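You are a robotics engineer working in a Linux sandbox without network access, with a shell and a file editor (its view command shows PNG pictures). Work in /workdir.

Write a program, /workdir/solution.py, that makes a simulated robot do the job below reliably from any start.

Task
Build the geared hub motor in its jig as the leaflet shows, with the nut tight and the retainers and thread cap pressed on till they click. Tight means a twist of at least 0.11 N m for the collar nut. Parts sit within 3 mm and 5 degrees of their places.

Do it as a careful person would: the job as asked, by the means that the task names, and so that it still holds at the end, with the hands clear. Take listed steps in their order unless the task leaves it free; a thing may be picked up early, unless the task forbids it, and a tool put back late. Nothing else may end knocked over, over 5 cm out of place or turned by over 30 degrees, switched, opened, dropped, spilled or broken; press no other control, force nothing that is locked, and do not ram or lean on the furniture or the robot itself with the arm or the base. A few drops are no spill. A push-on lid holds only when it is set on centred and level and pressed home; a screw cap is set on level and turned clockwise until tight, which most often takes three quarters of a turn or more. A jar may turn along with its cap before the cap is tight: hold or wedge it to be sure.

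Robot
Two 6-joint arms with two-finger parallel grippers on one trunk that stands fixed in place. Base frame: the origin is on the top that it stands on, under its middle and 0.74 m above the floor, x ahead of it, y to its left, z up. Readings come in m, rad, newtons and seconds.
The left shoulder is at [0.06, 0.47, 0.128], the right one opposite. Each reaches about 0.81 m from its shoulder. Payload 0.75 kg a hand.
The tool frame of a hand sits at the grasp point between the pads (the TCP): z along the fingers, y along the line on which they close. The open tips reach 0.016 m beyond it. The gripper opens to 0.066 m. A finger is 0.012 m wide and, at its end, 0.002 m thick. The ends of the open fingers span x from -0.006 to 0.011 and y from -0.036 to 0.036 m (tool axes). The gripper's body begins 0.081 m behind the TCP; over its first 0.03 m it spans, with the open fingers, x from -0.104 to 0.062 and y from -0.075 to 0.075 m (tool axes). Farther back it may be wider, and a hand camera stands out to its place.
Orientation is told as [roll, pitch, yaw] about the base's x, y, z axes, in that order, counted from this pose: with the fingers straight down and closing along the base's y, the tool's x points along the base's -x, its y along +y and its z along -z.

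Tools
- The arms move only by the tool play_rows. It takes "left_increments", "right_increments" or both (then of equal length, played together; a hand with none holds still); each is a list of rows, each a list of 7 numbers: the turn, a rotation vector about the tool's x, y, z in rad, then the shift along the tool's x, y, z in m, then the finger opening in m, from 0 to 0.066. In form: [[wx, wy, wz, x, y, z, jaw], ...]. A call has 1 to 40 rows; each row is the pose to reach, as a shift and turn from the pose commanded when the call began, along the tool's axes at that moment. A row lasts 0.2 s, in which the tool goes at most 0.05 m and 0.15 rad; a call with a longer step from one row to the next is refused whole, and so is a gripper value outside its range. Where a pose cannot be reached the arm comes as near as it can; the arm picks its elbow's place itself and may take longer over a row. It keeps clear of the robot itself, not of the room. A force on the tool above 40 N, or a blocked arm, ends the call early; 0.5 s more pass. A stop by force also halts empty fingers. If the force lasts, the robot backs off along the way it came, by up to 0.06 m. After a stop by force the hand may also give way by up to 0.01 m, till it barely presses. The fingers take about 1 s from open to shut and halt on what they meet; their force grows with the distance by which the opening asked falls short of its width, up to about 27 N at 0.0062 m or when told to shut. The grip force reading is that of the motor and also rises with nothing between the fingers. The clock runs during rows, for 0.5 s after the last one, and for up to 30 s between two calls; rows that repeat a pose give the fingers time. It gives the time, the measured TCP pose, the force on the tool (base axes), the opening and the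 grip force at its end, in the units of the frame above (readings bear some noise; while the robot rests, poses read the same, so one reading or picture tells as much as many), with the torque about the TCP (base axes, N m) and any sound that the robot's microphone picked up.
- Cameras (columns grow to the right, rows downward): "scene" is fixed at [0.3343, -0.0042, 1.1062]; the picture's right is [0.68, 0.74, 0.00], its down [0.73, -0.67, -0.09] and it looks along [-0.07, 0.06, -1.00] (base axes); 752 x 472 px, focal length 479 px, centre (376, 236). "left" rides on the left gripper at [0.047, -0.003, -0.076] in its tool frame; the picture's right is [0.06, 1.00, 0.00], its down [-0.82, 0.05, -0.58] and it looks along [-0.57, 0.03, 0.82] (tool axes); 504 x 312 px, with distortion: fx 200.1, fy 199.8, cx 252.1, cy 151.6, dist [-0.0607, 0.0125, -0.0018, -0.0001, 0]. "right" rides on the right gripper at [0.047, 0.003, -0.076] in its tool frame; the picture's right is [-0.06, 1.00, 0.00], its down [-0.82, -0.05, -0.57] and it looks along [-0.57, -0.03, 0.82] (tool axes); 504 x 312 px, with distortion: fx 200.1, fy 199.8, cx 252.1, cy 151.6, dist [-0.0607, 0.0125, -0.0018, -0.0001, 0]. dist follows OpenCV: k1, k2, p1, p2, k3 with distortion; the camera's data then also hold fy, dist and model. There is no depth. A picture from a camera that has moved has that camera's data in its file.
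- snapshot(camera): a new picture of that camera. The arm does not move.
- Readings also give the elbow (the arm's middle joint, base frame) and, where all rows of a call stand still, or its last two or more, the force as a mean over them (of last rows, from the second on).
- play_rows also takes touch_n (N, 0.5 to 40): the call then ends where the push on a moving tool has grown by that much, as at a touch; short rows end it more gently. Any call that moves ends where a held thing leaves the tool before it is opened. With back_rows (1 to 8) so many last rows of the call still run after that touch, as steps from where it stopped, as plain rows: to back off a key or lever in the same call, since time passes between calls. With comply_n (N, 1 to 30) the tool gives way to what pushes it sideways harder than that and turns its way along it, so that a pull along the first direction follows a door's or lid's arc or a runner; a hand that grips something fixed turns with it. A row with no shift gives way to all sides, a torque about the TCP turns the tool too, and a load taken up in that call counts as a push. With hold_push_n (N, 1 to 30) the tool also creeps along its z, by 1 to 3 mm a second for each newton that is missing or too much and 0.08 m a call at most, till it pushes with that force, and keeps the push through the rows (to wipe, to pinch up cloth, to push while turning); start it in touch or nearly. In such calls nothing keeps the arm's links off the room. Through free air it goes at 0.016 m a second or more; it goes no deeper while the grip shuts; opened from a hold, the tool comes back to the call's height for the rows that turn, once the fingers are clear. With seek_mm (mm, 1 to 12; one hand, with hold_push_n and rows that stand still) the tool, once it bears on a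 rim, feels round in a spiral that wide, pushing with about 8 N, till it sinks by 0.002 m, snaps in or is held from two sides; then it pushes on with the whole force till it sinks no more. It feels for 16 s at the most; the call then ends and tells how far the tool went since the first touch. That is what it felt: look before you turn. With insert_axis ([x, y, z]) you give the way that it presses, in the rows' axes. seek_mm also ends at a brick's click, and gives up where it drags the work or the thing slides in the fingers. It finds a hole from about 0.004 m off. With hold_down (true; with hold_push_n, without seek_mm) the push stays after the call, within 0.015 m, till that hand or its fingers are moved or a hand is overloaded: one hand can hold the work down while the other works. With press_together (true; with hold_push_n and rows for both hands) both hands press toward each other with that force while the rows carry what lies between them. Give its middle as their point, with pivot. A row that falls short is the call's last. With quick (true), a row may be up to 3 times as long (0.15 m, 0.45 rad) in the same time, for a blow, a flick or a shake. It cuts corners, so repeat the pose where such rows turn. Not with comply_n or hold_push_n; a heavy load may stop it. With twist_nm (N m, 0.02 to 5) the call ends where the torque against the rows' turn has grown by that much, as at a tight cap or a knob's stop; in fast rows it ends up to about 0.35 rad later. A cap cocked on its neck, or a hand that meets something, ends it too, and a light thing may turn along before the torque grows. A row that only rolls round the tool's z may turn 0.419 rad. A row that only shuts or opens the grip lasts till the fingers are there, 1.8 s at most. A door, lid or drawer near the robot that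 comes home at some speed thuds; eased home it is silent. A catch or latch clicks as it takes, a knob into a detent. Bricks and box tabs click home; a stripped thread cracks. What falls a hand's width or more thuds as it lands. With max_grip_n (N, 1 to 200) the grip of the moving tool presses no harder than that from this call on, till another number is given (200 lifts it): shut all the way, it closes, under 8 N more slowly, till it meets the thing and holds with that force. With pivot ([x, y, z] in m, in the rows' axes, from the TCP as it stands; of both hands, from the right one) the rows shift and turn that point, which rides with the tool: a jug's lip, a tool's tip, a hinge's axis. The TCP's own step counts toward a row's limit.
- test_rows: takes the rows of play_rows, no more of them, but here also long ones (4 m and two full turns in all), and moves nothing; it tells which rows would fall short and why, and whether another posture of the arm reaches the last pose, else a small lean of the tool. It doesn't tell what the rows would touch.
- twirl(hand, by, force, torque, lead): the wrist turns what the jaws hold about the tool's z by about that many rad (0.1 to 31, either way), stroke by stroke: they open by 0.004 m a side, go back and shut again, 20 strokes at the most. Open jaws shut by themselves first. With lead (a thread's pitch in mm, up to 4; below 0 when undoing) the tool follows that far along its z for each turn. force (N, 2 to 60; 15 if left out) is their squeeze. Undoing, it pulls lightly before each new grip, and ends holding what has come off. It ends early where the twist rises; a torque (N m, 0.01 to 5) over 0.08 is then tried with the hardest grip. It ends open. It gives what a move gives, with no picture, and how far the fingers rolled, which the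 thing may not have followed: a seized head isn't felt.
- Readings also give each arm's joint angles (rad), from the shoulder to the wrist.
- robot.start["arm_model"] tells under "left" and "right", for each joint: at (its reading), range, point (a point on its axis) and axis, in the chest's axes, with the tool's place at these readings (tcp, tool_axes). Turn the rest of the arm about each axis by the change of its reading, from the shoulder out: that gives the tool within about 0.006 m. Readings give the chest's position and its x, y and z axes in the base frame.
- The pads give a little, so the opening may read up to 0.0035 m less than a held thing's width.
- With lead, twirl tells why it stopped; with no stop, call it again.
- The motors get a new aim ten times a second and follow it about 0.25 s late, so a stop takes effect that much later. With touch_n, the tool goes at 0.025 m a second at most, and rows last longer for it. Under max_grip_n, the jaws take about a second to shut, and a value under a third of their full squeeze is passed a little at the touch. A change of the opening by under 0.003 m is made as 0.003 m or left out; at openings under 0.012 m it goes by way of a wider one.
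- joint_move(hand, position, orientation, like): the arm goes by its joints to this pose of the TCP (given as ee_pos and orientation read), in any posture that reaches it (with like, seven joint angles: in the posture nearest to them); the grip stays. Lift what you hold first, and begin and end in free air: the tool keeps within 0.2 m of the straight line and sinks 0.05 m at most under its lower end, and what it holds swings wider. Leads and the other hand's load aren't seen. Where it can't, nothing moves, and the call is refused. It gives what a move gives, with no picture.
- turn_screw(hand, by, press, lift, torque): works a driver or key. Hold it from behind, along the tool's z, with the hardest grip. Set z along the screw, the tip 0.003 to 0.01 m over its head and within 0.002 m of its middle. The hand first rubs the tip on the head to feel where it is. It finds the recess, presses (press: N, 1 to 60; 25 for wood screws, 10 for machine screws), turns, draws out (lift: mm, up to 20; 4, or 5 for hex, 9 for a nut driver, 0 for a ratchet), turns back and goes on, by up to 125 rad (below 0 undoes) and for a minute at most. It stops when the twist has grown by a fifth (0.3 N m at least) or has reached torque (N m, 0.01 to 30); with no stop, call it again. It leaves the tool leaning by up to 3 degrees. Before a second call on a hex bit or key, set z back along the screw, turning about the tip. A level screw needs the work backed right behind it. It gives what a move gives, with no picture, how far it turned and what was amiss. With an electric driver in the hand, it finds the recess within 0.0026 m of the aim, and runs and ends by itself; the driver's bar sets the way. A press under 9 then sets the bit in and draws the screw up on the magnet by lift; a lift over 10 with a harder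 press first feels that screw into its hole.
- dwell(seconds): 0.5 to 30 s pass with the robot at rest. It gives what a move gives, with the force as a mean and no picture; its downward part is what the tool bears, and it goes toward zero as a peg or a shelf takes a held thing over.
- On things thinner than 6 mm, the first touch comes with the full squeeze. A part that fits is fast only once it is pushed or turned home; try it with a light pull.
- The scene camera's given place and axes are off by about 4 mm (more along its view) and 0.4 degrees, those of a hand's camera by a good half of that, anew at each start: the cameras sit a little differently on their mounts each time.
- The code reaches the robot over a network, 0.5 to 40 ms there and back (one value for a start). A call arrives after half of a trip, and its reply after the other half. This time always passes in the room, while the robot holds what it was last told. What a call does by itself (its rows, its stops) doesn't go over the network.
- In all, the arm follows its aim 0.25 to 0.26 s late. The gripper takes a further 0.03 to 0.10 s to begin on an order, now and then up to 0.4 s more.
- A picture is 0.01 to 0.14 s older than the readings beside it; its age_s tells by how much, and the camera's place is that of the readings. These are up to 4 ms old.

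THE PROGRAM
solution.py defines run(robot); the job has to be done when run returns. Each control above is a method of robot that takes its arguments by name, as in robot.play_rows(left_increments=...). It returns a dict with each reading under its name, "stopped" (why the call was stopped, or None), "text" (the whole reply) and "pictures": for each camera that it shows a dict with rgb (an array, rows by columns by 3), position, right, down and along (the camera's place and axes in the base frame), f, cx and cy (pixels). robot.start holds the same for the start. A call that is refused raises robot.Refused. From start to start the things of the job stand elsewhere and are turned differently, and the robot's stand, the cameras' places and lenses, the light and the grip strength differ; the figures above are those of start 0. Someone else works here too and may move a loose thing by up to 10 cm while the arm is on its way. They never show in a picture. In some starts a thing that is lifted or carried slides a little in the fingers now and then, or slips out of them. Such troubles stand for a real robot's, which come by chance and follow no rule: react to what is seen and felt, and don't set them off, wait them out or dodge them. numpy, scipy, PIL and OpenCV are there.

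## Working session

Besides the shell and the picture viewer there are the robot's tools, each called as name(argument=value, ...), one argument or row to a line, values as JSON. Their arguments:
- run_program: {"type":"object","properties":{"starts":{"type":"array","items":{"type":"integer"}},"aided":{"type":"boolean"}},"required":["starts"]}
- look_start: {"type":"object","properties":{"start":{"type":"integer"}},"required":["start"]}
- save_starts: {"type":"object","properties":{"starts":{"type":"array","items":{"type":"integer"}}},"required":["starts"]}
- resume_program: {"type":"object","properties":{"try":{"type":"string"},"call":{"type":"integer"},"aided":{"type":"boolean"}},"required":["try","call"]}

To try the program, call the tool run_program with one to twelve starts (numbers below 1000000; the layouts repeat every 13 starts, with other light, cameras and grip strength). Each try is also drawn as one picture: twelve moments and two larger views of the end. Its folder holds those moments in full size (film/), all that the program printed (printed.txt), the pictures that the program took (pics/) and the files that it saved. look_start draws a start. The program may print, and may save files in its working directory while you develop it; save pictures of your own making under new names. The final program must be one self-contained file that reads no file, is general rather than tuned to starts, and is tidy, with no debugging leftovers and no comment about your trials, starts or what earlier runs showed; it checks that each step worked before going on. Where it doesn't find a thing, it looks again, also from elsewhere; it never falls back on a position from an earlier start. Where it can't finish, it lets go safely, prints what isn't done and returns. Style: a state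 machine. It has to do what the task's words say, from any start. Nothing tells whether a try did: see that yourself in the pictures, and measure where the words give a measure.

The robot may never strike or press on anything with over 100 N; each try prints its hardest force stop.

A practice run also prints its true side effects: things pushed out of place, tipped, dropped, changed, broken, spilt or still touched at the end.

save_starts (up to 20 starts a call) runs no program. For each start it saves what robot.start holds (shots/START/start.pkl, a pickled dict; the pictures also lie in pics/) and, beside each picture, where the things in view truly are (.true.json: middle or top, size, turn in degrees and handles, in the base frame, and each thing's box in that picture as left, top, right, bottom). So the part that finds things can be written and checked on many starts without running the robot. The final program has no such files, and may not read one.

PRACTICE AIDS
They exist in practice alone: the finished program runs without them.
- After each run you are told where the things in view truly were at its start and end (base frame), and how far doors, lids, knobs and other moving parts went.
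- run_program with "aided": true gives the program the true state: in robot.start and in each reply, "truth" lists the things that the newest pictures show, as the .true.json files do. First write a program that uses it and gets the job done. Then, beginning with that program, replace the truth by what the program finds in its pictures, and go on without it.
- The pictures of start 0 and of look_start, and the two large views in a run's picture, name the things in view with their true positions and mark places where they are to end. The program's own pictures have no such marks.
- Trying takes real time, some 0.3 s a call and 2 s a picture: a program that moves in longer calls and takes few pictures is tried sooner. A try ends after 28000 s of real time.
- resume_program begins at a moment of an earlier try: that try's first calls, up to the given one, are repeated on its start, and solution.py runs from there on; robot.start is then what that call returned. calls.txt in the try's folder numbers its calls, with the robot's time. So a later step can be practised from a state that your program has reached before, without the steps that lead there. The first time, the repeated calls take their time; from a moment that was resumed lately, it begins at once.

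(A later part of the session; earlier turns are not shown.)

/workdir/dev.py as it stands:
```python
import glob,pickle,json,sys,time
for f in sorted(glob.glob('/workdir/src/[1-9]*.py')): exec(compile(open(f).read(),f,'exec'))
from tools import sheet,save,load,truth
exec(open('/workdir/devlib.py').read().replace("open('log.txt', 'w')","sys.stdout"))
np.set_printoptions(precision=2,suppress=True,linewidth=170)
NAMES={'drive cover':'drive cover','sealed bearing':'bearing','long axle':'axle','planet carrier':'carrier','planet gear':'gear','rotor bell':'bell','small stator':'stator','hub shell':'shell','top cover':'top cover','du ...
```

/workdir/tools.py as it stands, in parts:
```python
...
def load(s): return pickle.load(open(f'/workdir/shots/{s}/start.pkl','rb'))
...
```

```bash
cd /workdir && cat runs/055_start48/printed.txt | head -50; cat runs/055_start48/calls.txt; cat runs/055_start48/log.txt; for s in 1 2 3 4 5 6 7 8 10; do grep -h -E "DROP|SKIP|NOPLAN" runs/055_start$s/log.txt | sed "s/^/$s /"; done | sed 's/array//g; s/  */ /g' | cut -c1-150 | sort -k3,4 | awk '{print}' | head -150
```

```text
1:] + path[-1:])
    ~~~~~~~~~~~^^^^^^^^^^^^^^^^^^^^^^
  File "solution.py", line 1126, in follow
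    self.play(aims)
    ~~~~~~~~~^^^^^^
  File "solution.py", line 2425, in play
    try: _play(self,aims,**k)
         ~~~~~^^^^^^^^^^^^^^^
  File "solution.py", line 1112, in play
    raise Setback(f"the {self.hand} arm was stopped: {self.reply['stopped']}")
<run_path>.Setback: the left arm was stopped: stopped in row 16 (left hand): the arm was blocked; the commanded pose is now the measured one

calls 3 real 6 cpu 1 mem 90 0surv:BLOCK
1 1.2 s play_rows
2 2.9 s play_rows
3 7.2 s play_rows
SURVEY 0 drive cover call 0  real 0
  SETBACK the left arm was stopped: stopped in row 16 (left hand): the arm was blocked; the commanded pose is now the measured one
Traceback (most recent call last):
  File "solution.py", line 2484, in run
    T.B=B; del STEPS[UNTIL:]; (EXPERIMENT or Builder.run)(B)
                              ~~~~~~~~~~~~~~~~~~~~~~~~~~~^^^
  File "solution.py", line 2490, in EXPERIMENT
    B.visits[State.SURVEY]=1; B.survey(); C=B.cell; rng=np.random.default_rng(int(abs(B.robot.start['left_ee_pos'][1])*1e4)); R=[]
                              ~~~~~~~~^^
  File "solution.py", line 2445, in g
    try: r=f(self)
           ~^^^^^^
  File "solution.py", line 1977, in survey
    views = cell.sweep(HIGH_VIEWS, shift)
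  File "solution.py", line 1573, in sweep
    views.append(self.view_from(arm, pose))
                 ~~~~~~~~~~~~~~^^^^^^^^^^^
  File "solution.py", line 1560, in view_from
    arm.travel(pose, self.posts())
    ~~~~~~~~~~^^^^^^^^^^^^^^^^^^^^
  File "solution.py", line 1252, in travel
    self.follow(path[1:] + path[-1:])
    ~~~~~~~~~~~^^^^^^^^^^^^^^^^^^^^^^
  File "solution.py", line 1126, in follow
    self.play(aims)
    ~~~~~~~~~^^^^^^
  File "solution.py", line 2425, in play
    try: _play(self,aims,**k)
         ~~~~~^^^^^^^^^^^^^^^
  File "solution.py", line 1112, in play
    raise Setback(f"the {self.hand} arm was stopped: {self.reply['stopped']}")
<run_path>.Setback: the left arm was stopped: stopped in row 16 (left hand): the arm was blocked; the commanded pose is now the measured one

1 DROP axle from [ 91. -135. 89.] -> (([ 112., -112., 15.]), 89) found []
10 DROP axle from [ 66. -284. 48.] -> (([ 70., -284., 101.]), 3) found []
2 DROP axle from [ 69. -285. 48.] -> None found []
3 DROP axle from [171. 26. 74.] -> None found []
4 DROP axle from [198. -37. 73.] -> None found []
5 DROP axle from [ 69. -233. 47.] -> (([ 69., -235., 101.]), 0) found []
6 DROP axle from [ 122. -103. 81.] -> None found []
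7 DROP axle from [ 59. -232. 52.] -> (([ 59., -235., 101.]), 0) found []
8 DROP axle from [127. -53. 80.] -> (([ 224., -152., 16.]), 96) found []
1 DROP bearing from [170. 53. 200.] -> (([158., 72., 26.]), 56) found []
10 DROP bearing from [168. -8. 210.] -> (([160., -34., 26.]), 67) found []
2 DROP bearing from [176. -3. 202.] -> None found []
3 DROP bearing from [176. 46. 200.] -> None found []
4 DROP bearing from [243. 57. 114.] -> None found [([256., 98., 0.])]
5 DROP bearing from [193. 159. 100.] -> (([193., 204., 5.]), 0) found [([192., 204., 0.])]
6 DROP bearing from [180. 41. 146.] -> None found []
7 DROP bearing from [168. 47. 196.] -> (([140., 74., 15.]), 0) found []
8 DROP bearing from [179. -9. 137.] -> (([182., -56., 5.]), 0) found [([182., -56., 0.])]
1 DROP bell from [ 67. -149. 59.] -> (([ 128., -184., 27.]), 36) found []
10 DROP bell from [140. -42. 181.] -> (([ 56., -185., 34.]), 180) found []
2 DROP bell from [ 109. -105. 130.] -> None found []
3 DROP bell from [108. -65. 122.] -> None found []
4 DROP bell from [183. -45. 176.] -> None found []
5 DROP bell from [ 71. -150. 59.] -> (([ 132., -113., 27.]), 36) found []
6 DROP bell from [ 66. -200. 59.] -> None found []
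7 DROP bell from [ 61. -149. 59.] -> (([ 113., -161., 27.]), 36) found []
8 DROP bell from [171. 37. 213.] -> (([ 107., -107., 30.]), 173) found []
1 DROP cap from [321. 236. 124.] -> None found []
10 DROP cap from [320. 144. 140.] -> None found [([350., 207., 0.])]
3 DROP cap from [202. 59. 198.] -> None found [([287., 137., 0.])]
5 DROP cap from [352. 309. 86.] -> None found [([383., 374., 0.])]
6 DROP cap from [241. 77. 177.] -> None found [([273., 136., 0.])]
7 DROP cap from [353. 361. 68.] -> None found [([350., 399., 0.])]
8 DROP cap from [190. 52. 204.] -> None found [([152., -47., 0.])]
2 SKIP cap the left arm fell short
10 DROP carrier from [235. -92. 169.] -> (([ 184., -143., 20.]), 159) found []
6 DROP carrier from [226. -66. 179.] -> None found []
7 DROP carrier from [ 299. -178. 107.] -> (([ 305., -216., 30.]), 17) found []
1 DROP gear from [172. 35. 103.] -> (([181., 14., 28.]), 90) found []
1 DROP gear from [180. -2. 95.] -> (([183., -71., 6.]), 0) found [([183., -71., 0.])]
10 DROP gear from [ 155. -252. 57.] -> (([ 136., -320., 6.]), 0) found [([ 136., -320., 0.])]
10 DROP gear from [ 168. -102. 72.] -> (([ 163., -157., 6.]), 0) found [([ 162., -156., 0.])]
2 DROP gear from [167. -73. 71.] -> None found [([ 160., -131., 0.])]
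2 DROP gear from [185. -38. 99.] -> (([ 243., -178., 6.]), 0) found [([ 243., -179., 0.])]
3 DROP gear from [ 68. -120. 97.] -> None found []
3 DROP gear from [175. -25. 84.] -> None found []
4 DROP gear from [211. -12. 102.] -> (([-14., -73., 18.]), 90) found []
4 DROP gear from [222. -98. 79.] -> None found [([ 220., -178., 0.])]
5 DROP gear from [ 246. -183. 64.] -> (([ 244., -252., 6.]), 0) found [([ 244., -251., 0.])]
5 DROP gear from [179. 9. 92.] -> (([189., -80., 12.]), 22) found []
6 DROP gear from [174. -33. 97.] -> None found [([ 182., -101., 0.])]
7 DROP gear from [164. 39. 103.] -> (([149., 9., 28.]), 90) found []
7 DROP gear from [167. 22. 97.] -> (([174., -58., 6.]), 0) found []
8 DROP gear from [184. -41. 80.] -> (([ 182., -130., 6.]), 0) found [([ 183., -130., 0.])]
8 DROP gear from [196. -88. 78.] -> (([ 194., -168., 6.]), 0) found [([ 194., -168., 0.])]
5 NOPLAN nut
1 DROP nut from [183. 172. 123.] -> None found [([175., 241., 0.])]
10 DROP nut from [ 18. 137. 134.] -> None found [([ -0., 174., 0.])]
2 DROP nut from [172. 21. 195.] -> None found []
3 DROP nut from [219. 226. 87.] -> None found []
4 DROP nut from [211. -8. 208.] -> None found []
6 DROP nut from [131. 198. 95.] -> None found [([120., 263., 0.])]
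7 DROP nut from [169. 109. 171.] -> None found [([166., 174., 0.])]
8 DROP nut from [ 35. 222. 210.] -> None found [([ 41., 261., 0.])]
1 DROP retainer from [174. 39. 103.] -> None found []
1 DROP retainer from [180. 41. 100.] -> None found []
1 DROP retainer from [237. 45. 80.] -> (([319., 39., 5.]), 0) found [([318., 39., 0.])]
10 DROP retainer from [169. -8. 103.] -> (([190., -12., 15.]), 0) found []
10 DROP retainer from [180. -6. 99.] -> None found [([279., 3., 0.])]
10 DROP retainer from [200. -11. 85.] -> None found [([264., -25., 0.])]
2 DROP retainer from [172. -9. 103.] -> None found []
2 DROP retainer from [197. -17. 93.] -> None found [([258., -40., 0.])]
2 DROP retainer from [229. 13. 79.] -> None found [([300., 30., 0.])]
3 DROP retainer from [179. 37. 104.] -> None found []
3 DROP retainer from [196. 72. 89.] -> None found [([218., 125., 0.])]
3 DROP retainer from [281. -8. 64.] -> None found [([329., -40., 0.])]
4 DROP retainer from [211. -11. 104.] -> None found []
4 DROP retainer from [223. -13. 99.] -> None found [([ 336., -111., 0.])]
4 DROP retainer from [242. -29. 86.] -> (([ 362., -103., 7.]), 90) found [([ 365., -103., 0.])]
5 DROP retainer from [183. 40. 100.] -> None found [([266., 67., 0.])]
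5 DROP retainer from [189. 5. 88.] -> (([219., -67., 5.]), 0) found [([218., -65., 0.])]
5 DROP retainer from [291. 75. 61.] -> None found [([311., 85., 0.])]
6 DROP retainer from [171. -8. 104.] -> (([198., -25., 15.]), 0) found []
6 DROP retainer from [256. 10. 68.] -> None found [([320., 8., 0.])]
6 DROP retainer from [282. -34. 61.] -> None found [([312., -39., 0.])]
7 DROP retainer from [166. 39. 104.] -> None found []
7 DROP retainer from [218. -1. 76.] -> None found [([267., -47., 0.])]
7 DROP retainer from [251. -9. 71.] -> (([313., -57., 5.]), 0) found [([313., -57., 0.])]
8 DROP retainer from [186. 36. 97.] -> None found [([266., 16., 0.])]
8 DROP retainer from [189. 38. 100.] -> (([308., 4., 5.]), 0) found [([308., 4., 0.])]
8 DROP retainer from [197. 39. 97.] -> None found [([304., 40., 0.])]
1 DROP seal from [177. 58. 200.] -> (([173., 76., 26.]), 129) found []
10 DROP seal from [ 98. 309. 210.] -> (([ 95., 319., 5.]), 0) found [([ 95., 319., 0.])]
2 DROP seal from [184. 175. 85.] -> (([178., 228., 5.]), 0) found [([178., 227., 0.])]
3 DROP seal from [180. 119. 153.] -> None found []
4 DROP seal from [113. 244. 210.] -> None found [([119., 312., 0.])]
5 DROP seal from [215. 190. 136.] -> (([213., 266., 5.]), 0) found [([214., 266., 0.])]
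6 DROP seal from [169. -8. 211.] -> None found [([176., 99., 0.])]
7 DROP seal from [185. 156. 125.] -> (([187., 221., 5.]), 0) found [([187., 220., 0.])]
8 DROP seal from [188. 88. 178.] -> (([197., 151., 5.]), 0) found [([198., 151., 0.])]
2 DROP spacer from [165. -4. 205.] -> None found [([69., 31., 0.])]
3 DROP spacer from [178. 107. 171.] -> None found [([174., 181., 0.])]
4 DROP spacer from [208. 81. 125.] -> (([206., 108., 7.]), 0) found [([207., 107., 0.])]
5 DROP spacer from [188. 102. 167.] -> (([191., 154., 7.]), 0) found [([190., 155., 0.])]
6 DROP spacer from [ 95. 106. 211.] -> None found []
7 DROP spacer from [131. 62. 209.] -> (([36., 52., 10.]), 90) found []
8 DROP spacer from [154. 71. 187.] -> (([ 54., 243., 10.]), 90) found []
1 SKIP spacer the left arm was stopped: stopped in row 3 (left hand): the force on the tool passed its limit at 56 N (the readings are from after the 
1 DROP stator from [172. 42. 212.] -> (([195., 51., 60.]), 5) found []
2 DROP stator from [239. 35. 160.] -> None found [([283., 80., 0.])]
5 DROP stator from [230. 80. 158.] -> (([293., 128., 19.]), 0) found [([292., 128., 0.])]
8 DROP stator from [264. 123. 114.] -> (([288., 164., 19.]), 0) found [([288., 164., 0.])]
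3 DROP top cover from [202. 58. 196.] -> None found []
4 DROP top cover from [281. 75. 159.] -> None found []
1 DROP washer from [260. 219. 146.] -> (([271., 288., 8.]), 0) found []
10 DROP washer from [232. 130. 158.] -> (([243., 189., 2.]), 0) found [([243., 189., 0.])]
2 DROP washer from [241. 151. 148.] -> None found [([248., 221., 0.])]
3 DROP washer from [211. 83. 194.] -> None found []
4 DROP washer from [276. 129. 156.] -> (([287., 202., 2.]), 0) found [([287., 203., 0.])]
5 DROP washer from [262. 216. 148.] -> (([266., 276., 7.]), 22) found []
6 DROP washer from [245. 175. 140.] -> None found []
7 DROP washer from [224. 123. 180.] -> (([244., 174., 2.]), 0) found [([244., 174., 0.])]
8 DROP washer from [269. 244. 135.] -> (([266., 306., 8.]), 0) found []
```

```bash
cd /workdir && cat src/50_arm.py
```

```text
# ---------------------------------------------------------------- moving an arm

OPEN = 0.066
FRICTION_BAND = np.array([2.4, 3.4, 7.3, 2.4, 3.3, 3.0]) * 1e-3     # rad
BAND_GROWTH = np.array([0, 1.6, 0, 0, 0, 0]) * 1e-3                 # rad per N m
OWN_SAG = np.array([0, 2.5, 2.4, 6.9, 4.7, 0]) * 1e-3               # rad per N m of the arm's own weight
JOINT_GIVE = np.array([0, 3.7, 3.4, 17.5, 6.0, 30]) * 1e-3          # rad per N m of a load
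REST_NOISE = np.r_[[0.5 * MM] * 3, [3e-3] * 3]
WORK_MIDDLE = np.array([0.3, 0, 0.2])
MOST_TORQUE = 10.2
HEAVY_JOINTS = np.array([0, 1, 1, 0, 0, 0])
ROW_SHIFT, ROW_TURN = 0.035, 0.11
GENTLE_STRIDE = 2.2 * MM
ARM_SPAN = 0.606
WRIST = np.array([0, 0, -0.2])
SAFE_GAP = 9 * MM
FOOT_GAP = 0.016
FOOT_PROBES = np.array([[2, 39, -13, 93], [2, -39, -13, 93], [-2, 33, -86, 123], [-2, -33, -86, 123]]) * MM
BENCH_FRONT = 0.33
NO_LOAD = np.zeros((0, 4))


class Setback(Exception):
    """A step did not work as planned."""


def strides(a, b, shift, twist):
    """How many steps of a given shift and turn lie between two poses."""
    step = b.minus(a)
    return max(np.linalg.norm(step[:3]) / shift, np.linalg.norm(step[3:]) / twist)


def way_length(a, b):
    """About how far the hand's parts move between two stances."""
    return np.linalg.norm((b - a) * [0.5, 1, 1, 0.15, 0.15, 0.15]) + 0.15 * abs((b - a)[[0, 3]].sum())


def find_way(start, end, allowed, leans):
    """Stances from start to end with only allowed ones between them, or None. Two trees grow if no simple way is free."""

    def free(a, b):
        knots = np.linspace(a, b, int(way_length(a, b) / 0.012) + 3)[1:]
        return all(allowed(knot) for knot in knots[np.argsort(np.arange(len(knots))[::-1] % 5, kind="stable")])

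    def branch(tree, index):
        return [] if index < 0 else [tree[index][0], *branch(tree, tree[index][1])]

    def grow(tree, target, limit):
        index = int(np.argmin([way_length(node, target) for node, _ in tree]))
        base = tree[index][0]
        count = int(way_length(base, target) / 0.04) + 1
        for n in range(1, min(count, limit) + 1):
            node = base + (target - base) * n / count
            if not free(tree[index][0], node):
                return index, False
            tree.append((node, index))
            index = len(tree) - 1
        return index, count <= limit

    def shortened(way):
        skip = next(n for n in range(len(way) - 1, 0, -1) if n == 1 or free(way[0], way[n]))
        return [way[0], *(shortened(way[skip:]) if skip < len(way) - 1 else way[-1:])]

    if free(start, end):
        return [start, end]
    for lift in np.arange(0, 0.09, 0.02):
        top = max(start[2], end[2]) + lift
        way = [start, *(np.r_[stance[:2], top, stance[3:]] for stance in (start, end) if stance[2] < top), end]
        if all(map(free, way, way[1:])):
            return shortened(way)
    chance = np.random.default_rng(0)
    low, high = np.minimum(start, end), np.maximum(start, end)
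    trees = [(start, -1)], [(end, -1)]
    for attempt in range(600):
        spread = min(0.3 + attempt / 100, 2)
        target = chance.uniform(np.r_[low[:5] - spread * np.array([0.3, 0.15, 0, 0.5, 0]), min(low[5], *leans)],
                                np.r_[high[:5] + spread * np.array([0.3, 0.05, 0.12, 0.5, 0]), max(high[5], *leans)])
        side = attempt % 2
        tips = {side: grow(trees[side], target, 4)[0]}
        tips[1 - side], met = grow(trees[1 - side], trees[side][tips[side]][0], 99)
        if met:
            return shortened(shortened(branch(trees[1], tips[1])[::-1] + branch(trees[0], tips[0])[1:])[::-1])
    return None


class Slack:
    """How far the joints rest from their aims. To sag and friction a Kalman filter adds a shift of all aims and each joint's lag."""

    def __init__(self, model):
        self.model, self.weight = model, 0.0
        self.state, self.doubt = np.zeros(12), np.eye(12) * 1.5e-3 ** 2
        self.restart(3e-3)

    def restart(self, spread):
        """The commanded pose is known anew, to within a spread."""
        self.state[:6] = self.doubt[:6] = self.doubt[:, :6] = 0
        self.doubt[:6, :6] = np.eye(6) * spread ** 2

    def mix(self, q):
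        return np.c_[np.linalg.inv(self.model.jacobian(q, WORK_MIDDLE)), np.eye(6)]

    def lead(self, q, side=0, pushes=0):
        """The aim's lead over joints that have moved to some side and bear the torques of a push."""
        own, load = self.model.weight_torques(q), self.model.load_torques(q, self.weight) + pushes
        band = FRICTION_BAND + BAND_GROWTH * np.abs(own + 0.7 * load)
        return self.mix(q) @ self.state - OWN_SAG * own - JOINT_GIVE * load + side * band

    def learn(self, q, lead, side):
        self.doubt += np.diag(np.r_[[0.05e-3] * 6, [0.4e-3] * 6] ** 2)
        moved = np.flatnonzero(side)
        if len(moved):
            mix, surprise = self.mix(q)[moved], (lead - self.lead(q, side))[moved]
            scatter = np.linalg.inv(self.model.jacobian(q))[moved] * REST_NOISE
            spread = mix @ self.doubt @ mix.T + scatter @ scatter.T + np.eye(len(moved)) * 0.6e-3 ** 2
            oddness = surprise @ np.linalg.solve(spread, surprise) / (6 + 2 * len(moved))
            gain = self.doubt @ mix.T @ np.linalg.inv(spread) / max(oddness, 1)
            self.state += gain @ surprise
            self.doubt -= gain @ mix @ self.doubt


class Arm:
    """One arm with its gripper and camera. Goals are true poses of the hand."""

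    def __init__(self, robot, hand):
        self.robot, self.hand = robot, hand
        self.sounds = []
        self.model = ArmModel(robot.start, hand)
        self.shoulder = self.model.points[1]
        self.note(robot.start)
        self.model.mount = self.read.inverse() @ View(robot.start["pictures"][hand]).read
        self.model.fingers = self.model.mount.inverse()
        self.slack, self.side = Slack(self.model), np.zeros(6)
        self.aim = self.q + self.slack.lead(self.q)
        self.jaw = OPEN
        self.load = NO_LOAD
        self.bench_colour = None

    def note(self, reply):
        self.reply = {key: value for key, value in reply.items() if key != "pictures"}
        angles = reply[self.hand + "_orientation"]
        self.read = Pose(reply[self.hand + "_ee_pos"], Rotation.from_euler("xyz", angles).as_matrix() @ FINGERS_DOWN)
        self.q = self.model.solve(self.read, np.array(reply[self.hand + "_joint angles"])[JOINTS])[0]
        self.width = reply[self.hand + "_gripper_width"]
        self.force, self.torque = (np.array(reply[self.hand + name]) for name in ("_ft_force", "_wrist_torque"))
        if reply.get("heard"):
            self.sounds.append(str(reply["heard"]))

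    @property
    def pose(self):
        return self.model.true_hand(self.q)

    def bearing(self, point):
        return np.arctan2(point[1] - self.shoulder[1], point[0] - self.shoulder[0])

    def joints_for(self, goal, near=None):
        return self.model.solve(goal, self.q if near is None else near, self.model.true_hand)[0]

    def spans(self, goal, slack=1.0):
        return 0.16 < np.linalg.norm(goal.apply(WRIST) - self.shoulder) < ARM_SPAN - slack * 0.011

    def burden(self, q, weight):
        """The torque that the shoulder has to lift."""
        return (self.model.weight_torques(q) + self.model.load_torques(q, weight))[1]

    def posture(self, goal, posts, slack=1.0, weight=0.0):
        """Rough joint angles for a pose, if they keep some slack to the arm's limits and its links off the posts."""
        if not self.spans(goal, slack):
            return None
        q, elbow, wrist = self.model.rough_joints(goal)
        low, high = self.model.limits.T
        if (q < low + slack * 0.08).any() or (q > high - slack * 0.08).any() or q[4] < 0.2 + slack * 0.2 or abs(q[3]) > 2:
            return None
        if weight and self.burden(q, weight) > MOST_TORQUE - slack * 0.4:
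            return None
        links = np.vstack([np.linspace(elbow, wrist, 9), np.linspace(self.shoulder, elbow, 9)[4:]])
        return q if gaps(balls(links - elbow, 0.036), Pose(elbow), posts).min() > slack * 4 * MM else None

    def foot_gap(self, pose):
        """About how much nearer to its own arm's foot the robot lets the hand come."""
        x, y, z = (pose.apply(FOOT_PROBES[:, :3]) - at_height(self.shoulder, 0)).T
        return (np.hypot(np.maximum(np.hypot(x, y) - 0.035, 0), np.maximum(z - 0.057, 0)) - FOOT_PROBES[:, 3]).min()

    def over(self, pose, by):
        """A higher pose: straight up, or back along the fingers where that keeps the hand off its own arm's foot."""
        ways = UP, pose.R[:, 2] / pose.R[2, 2]
        return max((pose.moved(way * by) for way in ways), key=lambda higher: min(self.foot_gap(higher), FOOT_GAP))

    def rows(self, aims):
        origin = self.model.forward(self.aim).inverse()
        steps = [origin @ self.model.forward(aim) for aim in aims]
        return {self.hand + "_increments": [[*turn_of(step.R).tolist(), *step.p.tolist(), float(self.jaw)] for step in steps]}

    def may_go(self, *goals):
        """Whether the robot would let the hand go through some nearby poses, even a little nearer to the arm's foot."""
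        nearer = [goal.moved(-4 * MM * heading(self.bearing(goal.p))) for goal in goals]
        aims = [q + self.slack.lead(q) for q in map(self.joints_for, nearer)]
        return "every row is in reach" in self.robot.test_rows(**self.rows(aims))["text"]

    def play(self, aims, **options):
        """Send joint aims as rows."""
        path = [self.aim]
        for aim in aims:
            count = int(strides(self.model.forward(path[-1]), self.model.forward(aim), 0.046, 0.14)) + 1
            path += list(np.linspace(path[-1], aim, count + 1)[1:])
        for first in range(1, len(path), 40):
            self.note(self.robot.play_rows(**self.rows(path[first:first + 40]), **options))
            self.aim = path[first:first + 40][-1]
            if self.reply["stopped"]:
                self.aim = self.q
                self.slack.restart(0.5e-3)
                raise Setback(f"the {self.hand} arm was stopped: {self.reply['stopped']}")
            if "out of reach" in self.reply["text"]:
                self.slack.restart(8e-3)
                self.aim = self.q + self.slack.lead(self.q)
                raise Setback(f"the {self.hand} arm fell short")

    def follow(self, path, learn=True):
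        """Run through joint angles, aiming beyond each joint's friction in the way that it goes."""
        last, side, aims = self.q, 0.5 * np.sign(self.side) * HEAVY_JOINTS, []
        for q in path:
            moving = np.abs(q - last) > 5e-4
            side, last = np.where(moving, np.sign(q - last), side), np.where(moving, q, last)
            aims.append(q + self.slack.lead(q, side))
        self.side = side
        self.play(aims)
        if learn:
            self.slack.learn(self.q, self.aim - self.q, np.trunc(side))

    def line(self, goal, stride=0.015, learn=True):
        """Go to a pose on a straight line, by a stride a row."""
        start, path = self.pose, [self.q]
        step = goal.minus(start)
        count = int(strides(start, goal, stride, ROW_TURN)) + 1
        for n in range(1, count + 1):
            path.append(self.joints_for(start.moved(step * n / count), path[-1]))
        self.follow(path[1:], learn)

    def bend(self):
        """Draw the hand in if the arm is stretched out."""
        if not self.spans(self.pose):
            goal = self.pose.moved(-0.03 * heading(self.bearing(self.pose.p)))
            self.slack.restart(5e-3)
            self.follow([self.joints_for(goal, self.model.rough_joints(goal)[0])] * 2, learn=False)

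    def rise(self, by):
        self.line(raised(self.pose, by), 0.01, learn=False)

    def settle(self, goal, point=TIP, across=0.6 * MM, height=2 * MM, tries=3):
        """Bring a point of the hand to its place in the goal; the wrist takes up small misses."""
        for _ in range(tries):
            pose = self.pose
            miss = np.r_[goal.apply(point) - pose.apply(point), goal.minus(pose)[3:]]
            coarse = abs(miss[2]) > height or np.linalg.norm(miss[3:5]) > 0.9 * DEG
            if not coarse and np.linalg.norm(miss[:2]) < across:
                break
            weight = 1 / np.array([0.1 * MM, 0.1 * MM, 0.5 * MM, 0.4 * DEG, 0.4 * DEG, 1 * DEG])
            free = np.array([1, coarse, coarse, 1, 1, 1])
            J = weight[:, None] * self.model.jacobian(self.q, self.read.apply(point)) * free
            self.follow([self.q + np.linalg.solve(J.T @ J + 1e3 * np.eye(6), J.T @ (weight * miss))])

    def bear(self, goal, point=TIP, force=0.0, fix=0.0):
        """Aim at a pose, with a downward force on a point of the hand beyond what the joints' friction takes."""
        q = self.joints_for(goal)
        pushes = force * self.model.jacobian(q, self.model.forward(q).apply(point))[2]
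        self.side = np.clip((q - self.q) / 1e-3, -1, 1)
        aim = q + self.slack.lead(q, self.side, pushes) + fix
        self.play([*np.linspace(self.aim, aim, 3 + int(strides(self.pose, goal, 4 * MM, 1)))[1:], aim])

    def ease(self):
        """Stay where the hand is, without pushing."""
        self.bear(self.pose)

    def feed(self, track, point, floor, stride, most, least=0.0):
        """Take a point of the hand down a track, which gives the hand's pose for each of its heights.

        The push grows only where the hand stalls: up to most on the way, and up to least on the floor. A sound ends it.
        """
        force, fix, stalls, heard = 0.0, np.zeros(6), 0, len(self.sounds)
        for _ in range(60):
            pose = self.pose
            z, push = pose.apply(point)[2], max(self.force[2] + self.slack.weight, force - 6, 0)
            down = z < floor + 0.8 * MM
            if len(self.sounds) > heard or (down and push >= least) or (stalls > 1 and push >= most):
                break
            miss = np.r_[track(z).apply(point) - pose.apply(point), track(z).minus(pose)[3:]]
            fix = 0.7 * fix + 0.3 * np.linalg.solve(self.model.jacobian(self.q, self.read.apply(point)), miss)
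            step = min(GENTLE_STRIDE if stalls else stride, max(z - floor, 0) + 1 * MM)
            force += 3.5 * (down or stalls > 1)
            self.bear(track(z - step), point, force, fix)
            progress = z - self.pose.apply(point)[2]
            stalls = stalls + 1 if progress < max(step / 4, 0.5 * MM) else 0
            force = max(0, force - 700 * max(progress - step, 0))

    def spin(self, by):
        """Turn the hand clockwise, as seen from above, by its last joint alone."""
        step = -np.sign(self.model.jacobian(self.q)[5, 5]) * np.eye(6)[5]
        self.play(self.aim + np.outer(np.linspace(0, by, int(abs(by) / 0.13) + 2)[1:], step))

    def stance(self, pose):
        """A pose as the fingertips' bearing, distance and height, and the hand's twist, roll and lean."""
        tip = pose.apply(TIP)
        azimuth, roll, pitch = Rotation.from_matrix(pose.R @ FINGERS_DOWN).as_euler("ZXY")
        bearing = self.bearing(tip)
        return np.array([bearing, np.linalg.norm((tip - self.shoulder)[:2]), tip[2], wrap(azimuth - bearing), roll, -pitch])

    def pose_at(self, stance):
        bearing, distance, z, twist, roll, lean = stance
        return hand_at(at_height(self.shoulder + distance * heading(bearing), z), attitude(bearing + twist, lean, roll))

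    def gate(self, pose, cloud, posts):
        """The nearby pose by which a tight spot is best entered or left."""
        best, first = pose, gaps(cloud, pose, posts).min()
        if first < 1.5 * SAFE_GAP:
            ways = [UP] + [unit(heading(azimuth_of(pose) + a) + rise * UP) for a in np.arange(12) * 30 * DEG for rise in (0, 1)]
            rated = []
            for way in ways:
                rooms = np.array([gaps(cloud, pose.moved(way * far), posts).min() for far in np.linspace(0.008, 0.048, 6)])
                if rooms.min() > min(first - 1 * MM, SAFE_GAP) and rooms[-1] > first:
                    rated.append((np.minimum(rooms, 2 * SAFE_GAP) @ [1, 1, 1, 1, 1, 5], pose.moved(way * 0.048)))
            rated.sort(key=lambda entry: -entry[0])
            best = next((gate for _, gate in rated if self.posture(gate, posts, 0.5, self.slack.weight) is not None), pose)
        return best

    def travel(self, goal, posts, pace=1.0):
        """Go to a pose by a way that keeps clear of the posts and keeps a held part upright."""
        cloud = np.vstack([solid_hand(round(max(self.width, self.jaw), 3)), self.load])

        def easy(pose):
            return self.posture(pose, posts, 0.1, self.slack.weight) is not None

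        def allowed(stance):
            pose = self.pose_at(stance)
            return (pose.p[0] < farthest and (easy(pose) or way_length(start, stance) < grace)
                    and gaps(cloud, pose, posts).min() > least and self.foot_gap(pose) > closest)

        if strides(self.pose, goal, 0.008, 0.03) < 1:
            return self.line(goal)
        leaving, entrance = self.gate(self.pose, cloud, posts), self.gate(goal, cloud, posts)
        least = min(SAFE_GAP, *(gaps(cloud, pose, posts).min() - 1 * MM for pose in (leaving, entrance)))
        closest = min(FOOT_GAP, *(self.foot_gap(pose) - 1 * MM for pose in (leaving, entrance)))
        farthest = max(BENCH_FRONT, leaving.p[0], entrance.p[0]) + 0.01 if len(self.load) else np.inf
        start, end, grace = self.stance(leaving), self.stance(entrance), 0 if easy(leaving) else 0.03
        way = find_way(start, end, allowed, start[5:] if len(self.load) else (-10 * DEG, 30 * DEG))
        if way is None:
            raise Setback(f"no free way for the {self.hand} arm")
        path = [self.q]
        for a, b in zip([self.stance(self.pose), *way], way):
            count = int(way_length(a, b) / ROW_SHIFT / pace) + 4 if way_length(a, b) > 1 * MM else 1
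            for share in (1 - np.cos(np.linspace(0, np.pi, count)[1:])) / 2:
                path.append(self.joints_for(self.pose_at(a + share * (b - a)), path[-1]))
        self.follow(path[1:] + path[-1:])
        if entrance is not goal:
            self.line(goal, 0.01)

    def grip(self, jaw, force=200):
        """Shut the fingers with a force, or bring them to an opening."""
        self.jaw = jaw
        self.play([self.aim] * 2, max_grip_n=force)

    def unload(self, jaw):
        """Open the fingers; the aim loses what it allowed for the weight."""
        relief = JOINT_GIVE * self.model.load_torques(self.q, self.slack.weight)
        self.jaw, self.load, self.slack.weight = jaw, NO_LOAD, 0.0
        self.play([self.aim, self.aim + relief], max_grip_n=200)

    def snapshot(self):
        view = View(self.robot.snapshot(camera=self.hand)["pictures"][self.hand])
        view.hand, view.width = self.hand, self.width
        view.q = self.model.solve(view.read @ self.model.mount.inverse(), self.q)[0]
        view.pose = self.model.true_camera(view.q)
        cover_fingers(view, view.pose @ self.model.fingers, self.width)
        bench = view.rgb[bench_mask(view.rgb) > 0]
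        if len(bench) > 10000 or self.bench_colour is None:
            self.bench_colour = np.median(bench, 0)
        view.bench_colour = self.bench_colour
        return view
```

```bash
cd /workdir && ls runs/055_start48 runs/055_start48/film; cat exp/trace.py; cat t68.py; python - <<'E'
import pickle,numpy as np
np.set_printoptions(precision=3,suppress=True,linewidth=160)
s=pickle.load(open('shots/48/start.pkl','rb'))
for k in s:
    if k.startswith(('left','right')): print(k,s[k])
E
```

```text
runs/055_start48:
calls.txt
film
film.png
fits.pkl
log.txt
moves.pkl
pics
printed.txt
solution.py

runs/055_start48/film:
00_0s.png
01_0s.png
02_0s.png
03_7s.png
04_7s.png
05_7s.png
06_7s.png
07_7s.png
08_7s.png
09_7s.png
10_7s.png
11_7s.png


# ---- development harness: logging, tiles, checkpoints
NAMES={'drive cover':'drive cover','sealed bearing':'bearing','long axle':'axle','planet carrier':'carrier','planet gear':'gear','rotor bell':'bell','small stator':'stator','hub shell':'shell','top cover':'top cover','dust seal':'seal','brass spacer':'spacer','thick washer':'washer','gear retainer':'retainer','collar nut':'nut','thread cap':'cap'}
class T: moves=[]; B=None; map=None; shots={}; events=[]; t0=time.time(); fits=[]; last=None
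def to_map(p):
    if T.map is None: return np.array(p,float)
    return T.map.apply(p)
def truth_of(view,kind,near):
    c=[t for t in getattr(view,'truth',None) or [] if NAMES.get(t['name'])==kind]
    if not c: return None
    return min(c,key=lambda t:np.linalg.norm(to_map(t['centre'])-near))
_snap=Arm.snapshot
def snapshot(self):
    v=_snap(self); v.truth=self.robot.rec[-1][2].get('truth'); v.n=self.robot.n; T.last=v; return v
Arm.snapshot=snapshot
_locate=BenchMap.locate
def locate(self,view):
    before=view.pose; r=_locate(self,view)
    log('    look',view.hand,'#%d'%view.n,'n%d'%r[0],'jump',view.pose.minus(before)[:3]*1000,'left',view.pose.minus(self.models[view.hand].true_camera(view.q))[:3]*1000); return r
BenchMap.locate=locate
_outline_of=Cell.outline_of
def outline_of(self,*parts):
    f=_outline_of(self,*parts); f.kind=parts[0].kind; return f
Cell.outline_of=outline_of
_best=best_fit
def best_fit(views,outline_of,guesses,loose,tries=600):
    fit=_best(views,outline_of,guesses,loose,tries); B=T.B
    if B.state in (State.SURVEY,) or not views: return fit
    kind=getattr(outline_of,'kind',None) or B.part.kind
    sh=SHAPES[kind]; c=fit.pose.apply(UP*sh.height/2); t=truth_of(views[-1],kind,c); g=min(guesses,key=lambda g:np.linalg.norm(fit.pose.minus(g)*[1,1,1,.01,.01,.01])); d=fit.pose.minus(g)
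    log('    fit',kind,'s%.2f'%fit.support,'n%d'%fit.count,'at',np.round(fit.pose.p*1000,1),'d',np.round(d[:3]*1000,1),np.round(d[3:]/DEG,1),'tilt %.1f'%(tilt_of(fit.pose)/DEG),'' if t is None else 'ERR %s tilt %s'%(np.round((c-to_map(t['centre']))*1000,1),t['tilt']))
    T.fits.append(dict(step=B.done,state=B.state.name,kind=kind,pose=fit.pose,guess=g,support=fit.support,views=[v.n for v in views],truth=t and dict(t,centre=to_map(t['centre'])),tries=tries,hand=views[0].pose@B.cell.arms[views[0].hand].model.fingers))
    for v in views:
        if v.n not in T.shots:
            w=slim(v); w.rgb=cv2.imencode('.png',v.rgb,[cv2.IMWRITE_PNG_COMPRESSION,1])[1]; w.covered=cv2.imencode('.png',v.covered)[1]; w.stains=w.looks=None; T.shots[v.n]=w
    return fit
_play=Arm.play
def play(self,aims,**k):
    n=len(self.sounds); q0,a0=self.q,self.aim
    try: _play(self,aims,**k)
    finally:
        B=T.B; txt=''
        T.moves.append(dict(n=self.robot.n,hand=self.hand,q0=q0,a0=a0,aims=np.array(aims[-12:]),q=self.q,F=self.force,T=self.torque,state=B.state.name,step=B.done,held=len(self.load)>0,slack=self.slack.state.copy(),by=sys._getframe(1).f_code.co_name+'/'+sys._getframe(2).f_code.co_name))
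        if B.plan is not None and B.plan.arm is self and B.state.name in ('GRASP','ALIGN','INSERT','RELEASE','PRESS','TIGHTEN','RECOVER'):
            if B.part.status is Status.HELD: h=B.carried(); txt='part %s tilt %.1f'%(np.round(B.plan.seat.pose.local(h.p)*[1e3,1e3,0]+[0,0,h.p[2]*1e3],1),tilt_of(B.plan.seat.pose.inverse()@h)/DEG)
            else: p=self.pose.apply(TIP); txt='tip %s'%np.round((p-at_height(B.part.pose.p,0))*1e3,1)
            log('      %d'%self.robot.n,txt,'F',self.force,'T %.2f'%self.torque[2],'w %.1f'%(self.width*1e3),self.sounds[n:] or '')
        elif self.sounds[n:]: log('      heard',self.sounds[n:])
Arm.play=play
def short(e):
    e=str(e)
    for k,v in (('passed its limit','FORCE'),('left the tool','SLIP'),('blocked','BLOCK'),('fell short','SHORT'),('no free way','NOWAY')):
        if k in e: return v
    return e[-22:].replace(' ','_')
def wrapped(name):
    f=getattr(Builder,name)
    def g(self):
        if name=='choose' and self.visits[State.CHOOSE]==1: checkpoint(self); save_shots()
        log(name.upper(),self.done,STEPS[min(self.done,len(STEPS)-1)].kind,'call',self.robot.n,'t %.0f'%self.robot.rec[-1][2].get('time_s',0) if self.robot.rec else '','real %.0f'%(time.time()-T.t0))
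        try: r=f(self)
        except (Setback,self.robot.Refused) as e:
            log('  SETBACK',e); T.events.append('%d%s:%s'%(self.done,name[:4],short(e))); raise
        if name=='survey': after_survey(self)
        if name=='choose' and r is State.REACH:
            p=self.plan; a=p.arm.stance(p.grasp); b=p.arm.stance(p.hand(p.seat.pose.p[2])); log('  plan',p.arm.hand,'to',p.seat.step.base,'m%.1f'%p.merit,'at',np.round(p.part.pose.p*1e3),'lean %.0f twist %.0f -> %.0f'%(a[5]/DEG,a[3]/DEG,b[3]/DEG))
        if r is State.SEARCH and name!='choose' or (name=='insert' and r is not State.RELEASE) or name in('search','set_aside') or (name=='press' and self.visits[State.PRESS]>1) or (name=='reach' and r is State.CHOOSE) or (name=='check' and r is State.CHECK): T.events.append('%d%s'%(self.done,name[:4]))
        if name=='check' and r is State.CHOOSE and self.plan is not None: T.events.append('%dASTRAY'%self.done); log('  ASTRAY')
        if name=='choose' and r is State.REACH and self.plan.seat.step.base=='bench': T.events.append('%ddetour'%self.done)
        if name=='search': log('  missing',self.cell.missing(),'truth',[(t['name'],t['centre'],t['tilt']) for t in (T.last.truth or []) if NAMES.get(t['name'])==self.step.kind])
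        return r
    setattr(Builder,name,g)
for _s in State:
    if _s is not State.FINISH: wrapped(_s.name.lower())
def after_survey(B):
    tr={}
    for name,k,o in B.robot.rec:
        for t in o.get('truth') or []: tr[t['name'],round(t['centre'][0],2),round(t['centre'][1],2)]=t
    log('  parts',[(p.kind,*np.round(p.pose.p[:2]*1e3).astype(int).tolist()) for p in B.cell.parts],'missing',B.cell.missing())
    pairs=[(t['centre'][:2],p.pose.p[:2]) for t in tr.values() for p in B.cell.having(NAMES.get(t['name'])) if np.linalg.norm(p.pose.p[:2]-t['centre'][:2])<.018 and p.kind not in('axle','shell')]
    if len(pairs)>4:
        a,b=np.array(pairs).transpose(1,0,2); ca,cb=a.mean(0),b.mean(0); a0,b0=a-ca,b-cb; ang=np.arctan2((a0[:,0]*b0[:,1]-a0[:,1]*b0[:,0]).sum(),(a0*b0).sum()); R=turn(UP*ang); sc=np.linalg.norm(b0)/np.linalg.norm(a0); R[:2]*=sc
        T.map=Pose(np.r_[cb,0]-R@np.r_[ca,0],R); log('  map',T.map.p*1e3,ang/DEG,'scale %.4f'%sc,'rms',np.std(T.map.apply(np.c_[a,0*a[:,0]])[:,:2]-b)*1e3)
def slim(v):
    v=copy.copy(v); v.blurred=None; return v
def checkpoint(B):
    full=B.cell.bench.views; B.cell.bench.views=[slim(v) for v in full]
    for v in B.cell.bench.views: v.rgb=v.covered=None; v.looks=v.looks.astype(np.float32)
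    dump('ck%02d.pkl'%B.done,(B,B.robot.n,T.map)); B.cell.bench.views=full
def save_shots():
    dump('fits.pkl',(T.fits,T.shots)); dump('moves.pkl',T.moves)
RESUME=None; UNTIL=99; EXPERIMENT=None
def run(robot):
    robot=Spy(robot)
    try:
        if RESUME:
            B,robot.n,T.map=undump(RESUME,robot); B.visits[State.CHOOSE]=0
            for a in B.cell.arms.values(): assert np.abs(np.array(robot.start[a.hand+'_ee_pos'])-a.read.p).max()<.004,'replay diverged'
        else: B=Builder(robot)
        T.B=B; del STEPS[UNTIL:]; (EXPERIMENT or Builder.run)(B)
    except Exception:
        import traceback; print(traceback.format_exc()[-500:]); log(traceback.format_exc())
    save_shots(); print('calls',robot.n,'real %.0f cpu %.0f mem %d'%(time.time()-T.t0,time.process_time(),__import__('resource').getrusage(0).ru_maxrss/1000),' '.join(k+('x%d'%n if n>1 else '') for k,n in ((k,len(list(g))) for k,g in itertools.groupby(T.events)))[-300:])
import sys; A=sys.argv[1:]; sys.argv=['x','']
from dev import *
import pickle
def follow(self,path,learn=True): self.q=path[-1].copy(); self.aim=self.q
Arm.follow=follow
Cell.look=lambda self,arm: None
class R: pass
for s in A:
    r=R(); r.start=pickle.load(open('shots/%s/start.pkl'%s,'rb')); C=Cell(r); o=''
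    for h,a in C.arms.items():
        p=a.pose; cl=solid_hand(OPEN)
        o+=' | %s %s q%s span %.3f post %s gap %.3f foot %.3f'%(h[0],p.p.round(3),a.q.round(2),np.linalg.norm(p.apply(WRIST)-a.shoulder),a.posture(p,C.posts(),.1) is not None,gaps(cl,p,C.posts()).min(),a.foot_gap(p))
    [a.bend() for a in C.arms.values()]
    try: n=len(C.sweep(HIGH_VIEWS))
    except Setback as e: n=e
    print(s,n,o if n!=14 or len(A)<4 else max(np.linalg.norm(Arm(r,h).pose.apply(WRIST)-C.arms[h].shoulder) for h in HANDS).round(3))
left_ee_pos [0.3514, 0.0315, 0.219]
left_orientation [0.021, 0.014, -0.005]
left_ft_force [0.7, -0.2, -1.0]
left_wrist_torque [0.08, 0.08, -0.03]
left_gripper_width 0.066
left_grasp_force 0.1
left_joint angles [0.984, 0.874, 0.0, 0.195, 0.0, 2.098, 0.979]
left_elbow [0.209, 0.247, 0.275]
right_ee_pos [0.4021, -0.3506, 0.2585]
right_orientation [-0.009, 0.014, 0.0]
right_ft_force [0.3, -0.7, -0.1]
right_wrist_torque [0.02, -0.04, 0.02]
right_gripper_width 0.066
right_grasp_force 0.1
right_joint angles [0.337, 0.026, 0.0, 1.438, -0.003, 1.693, 0.337]
right_elbow [0.1231, -0.448, 0.426]
```

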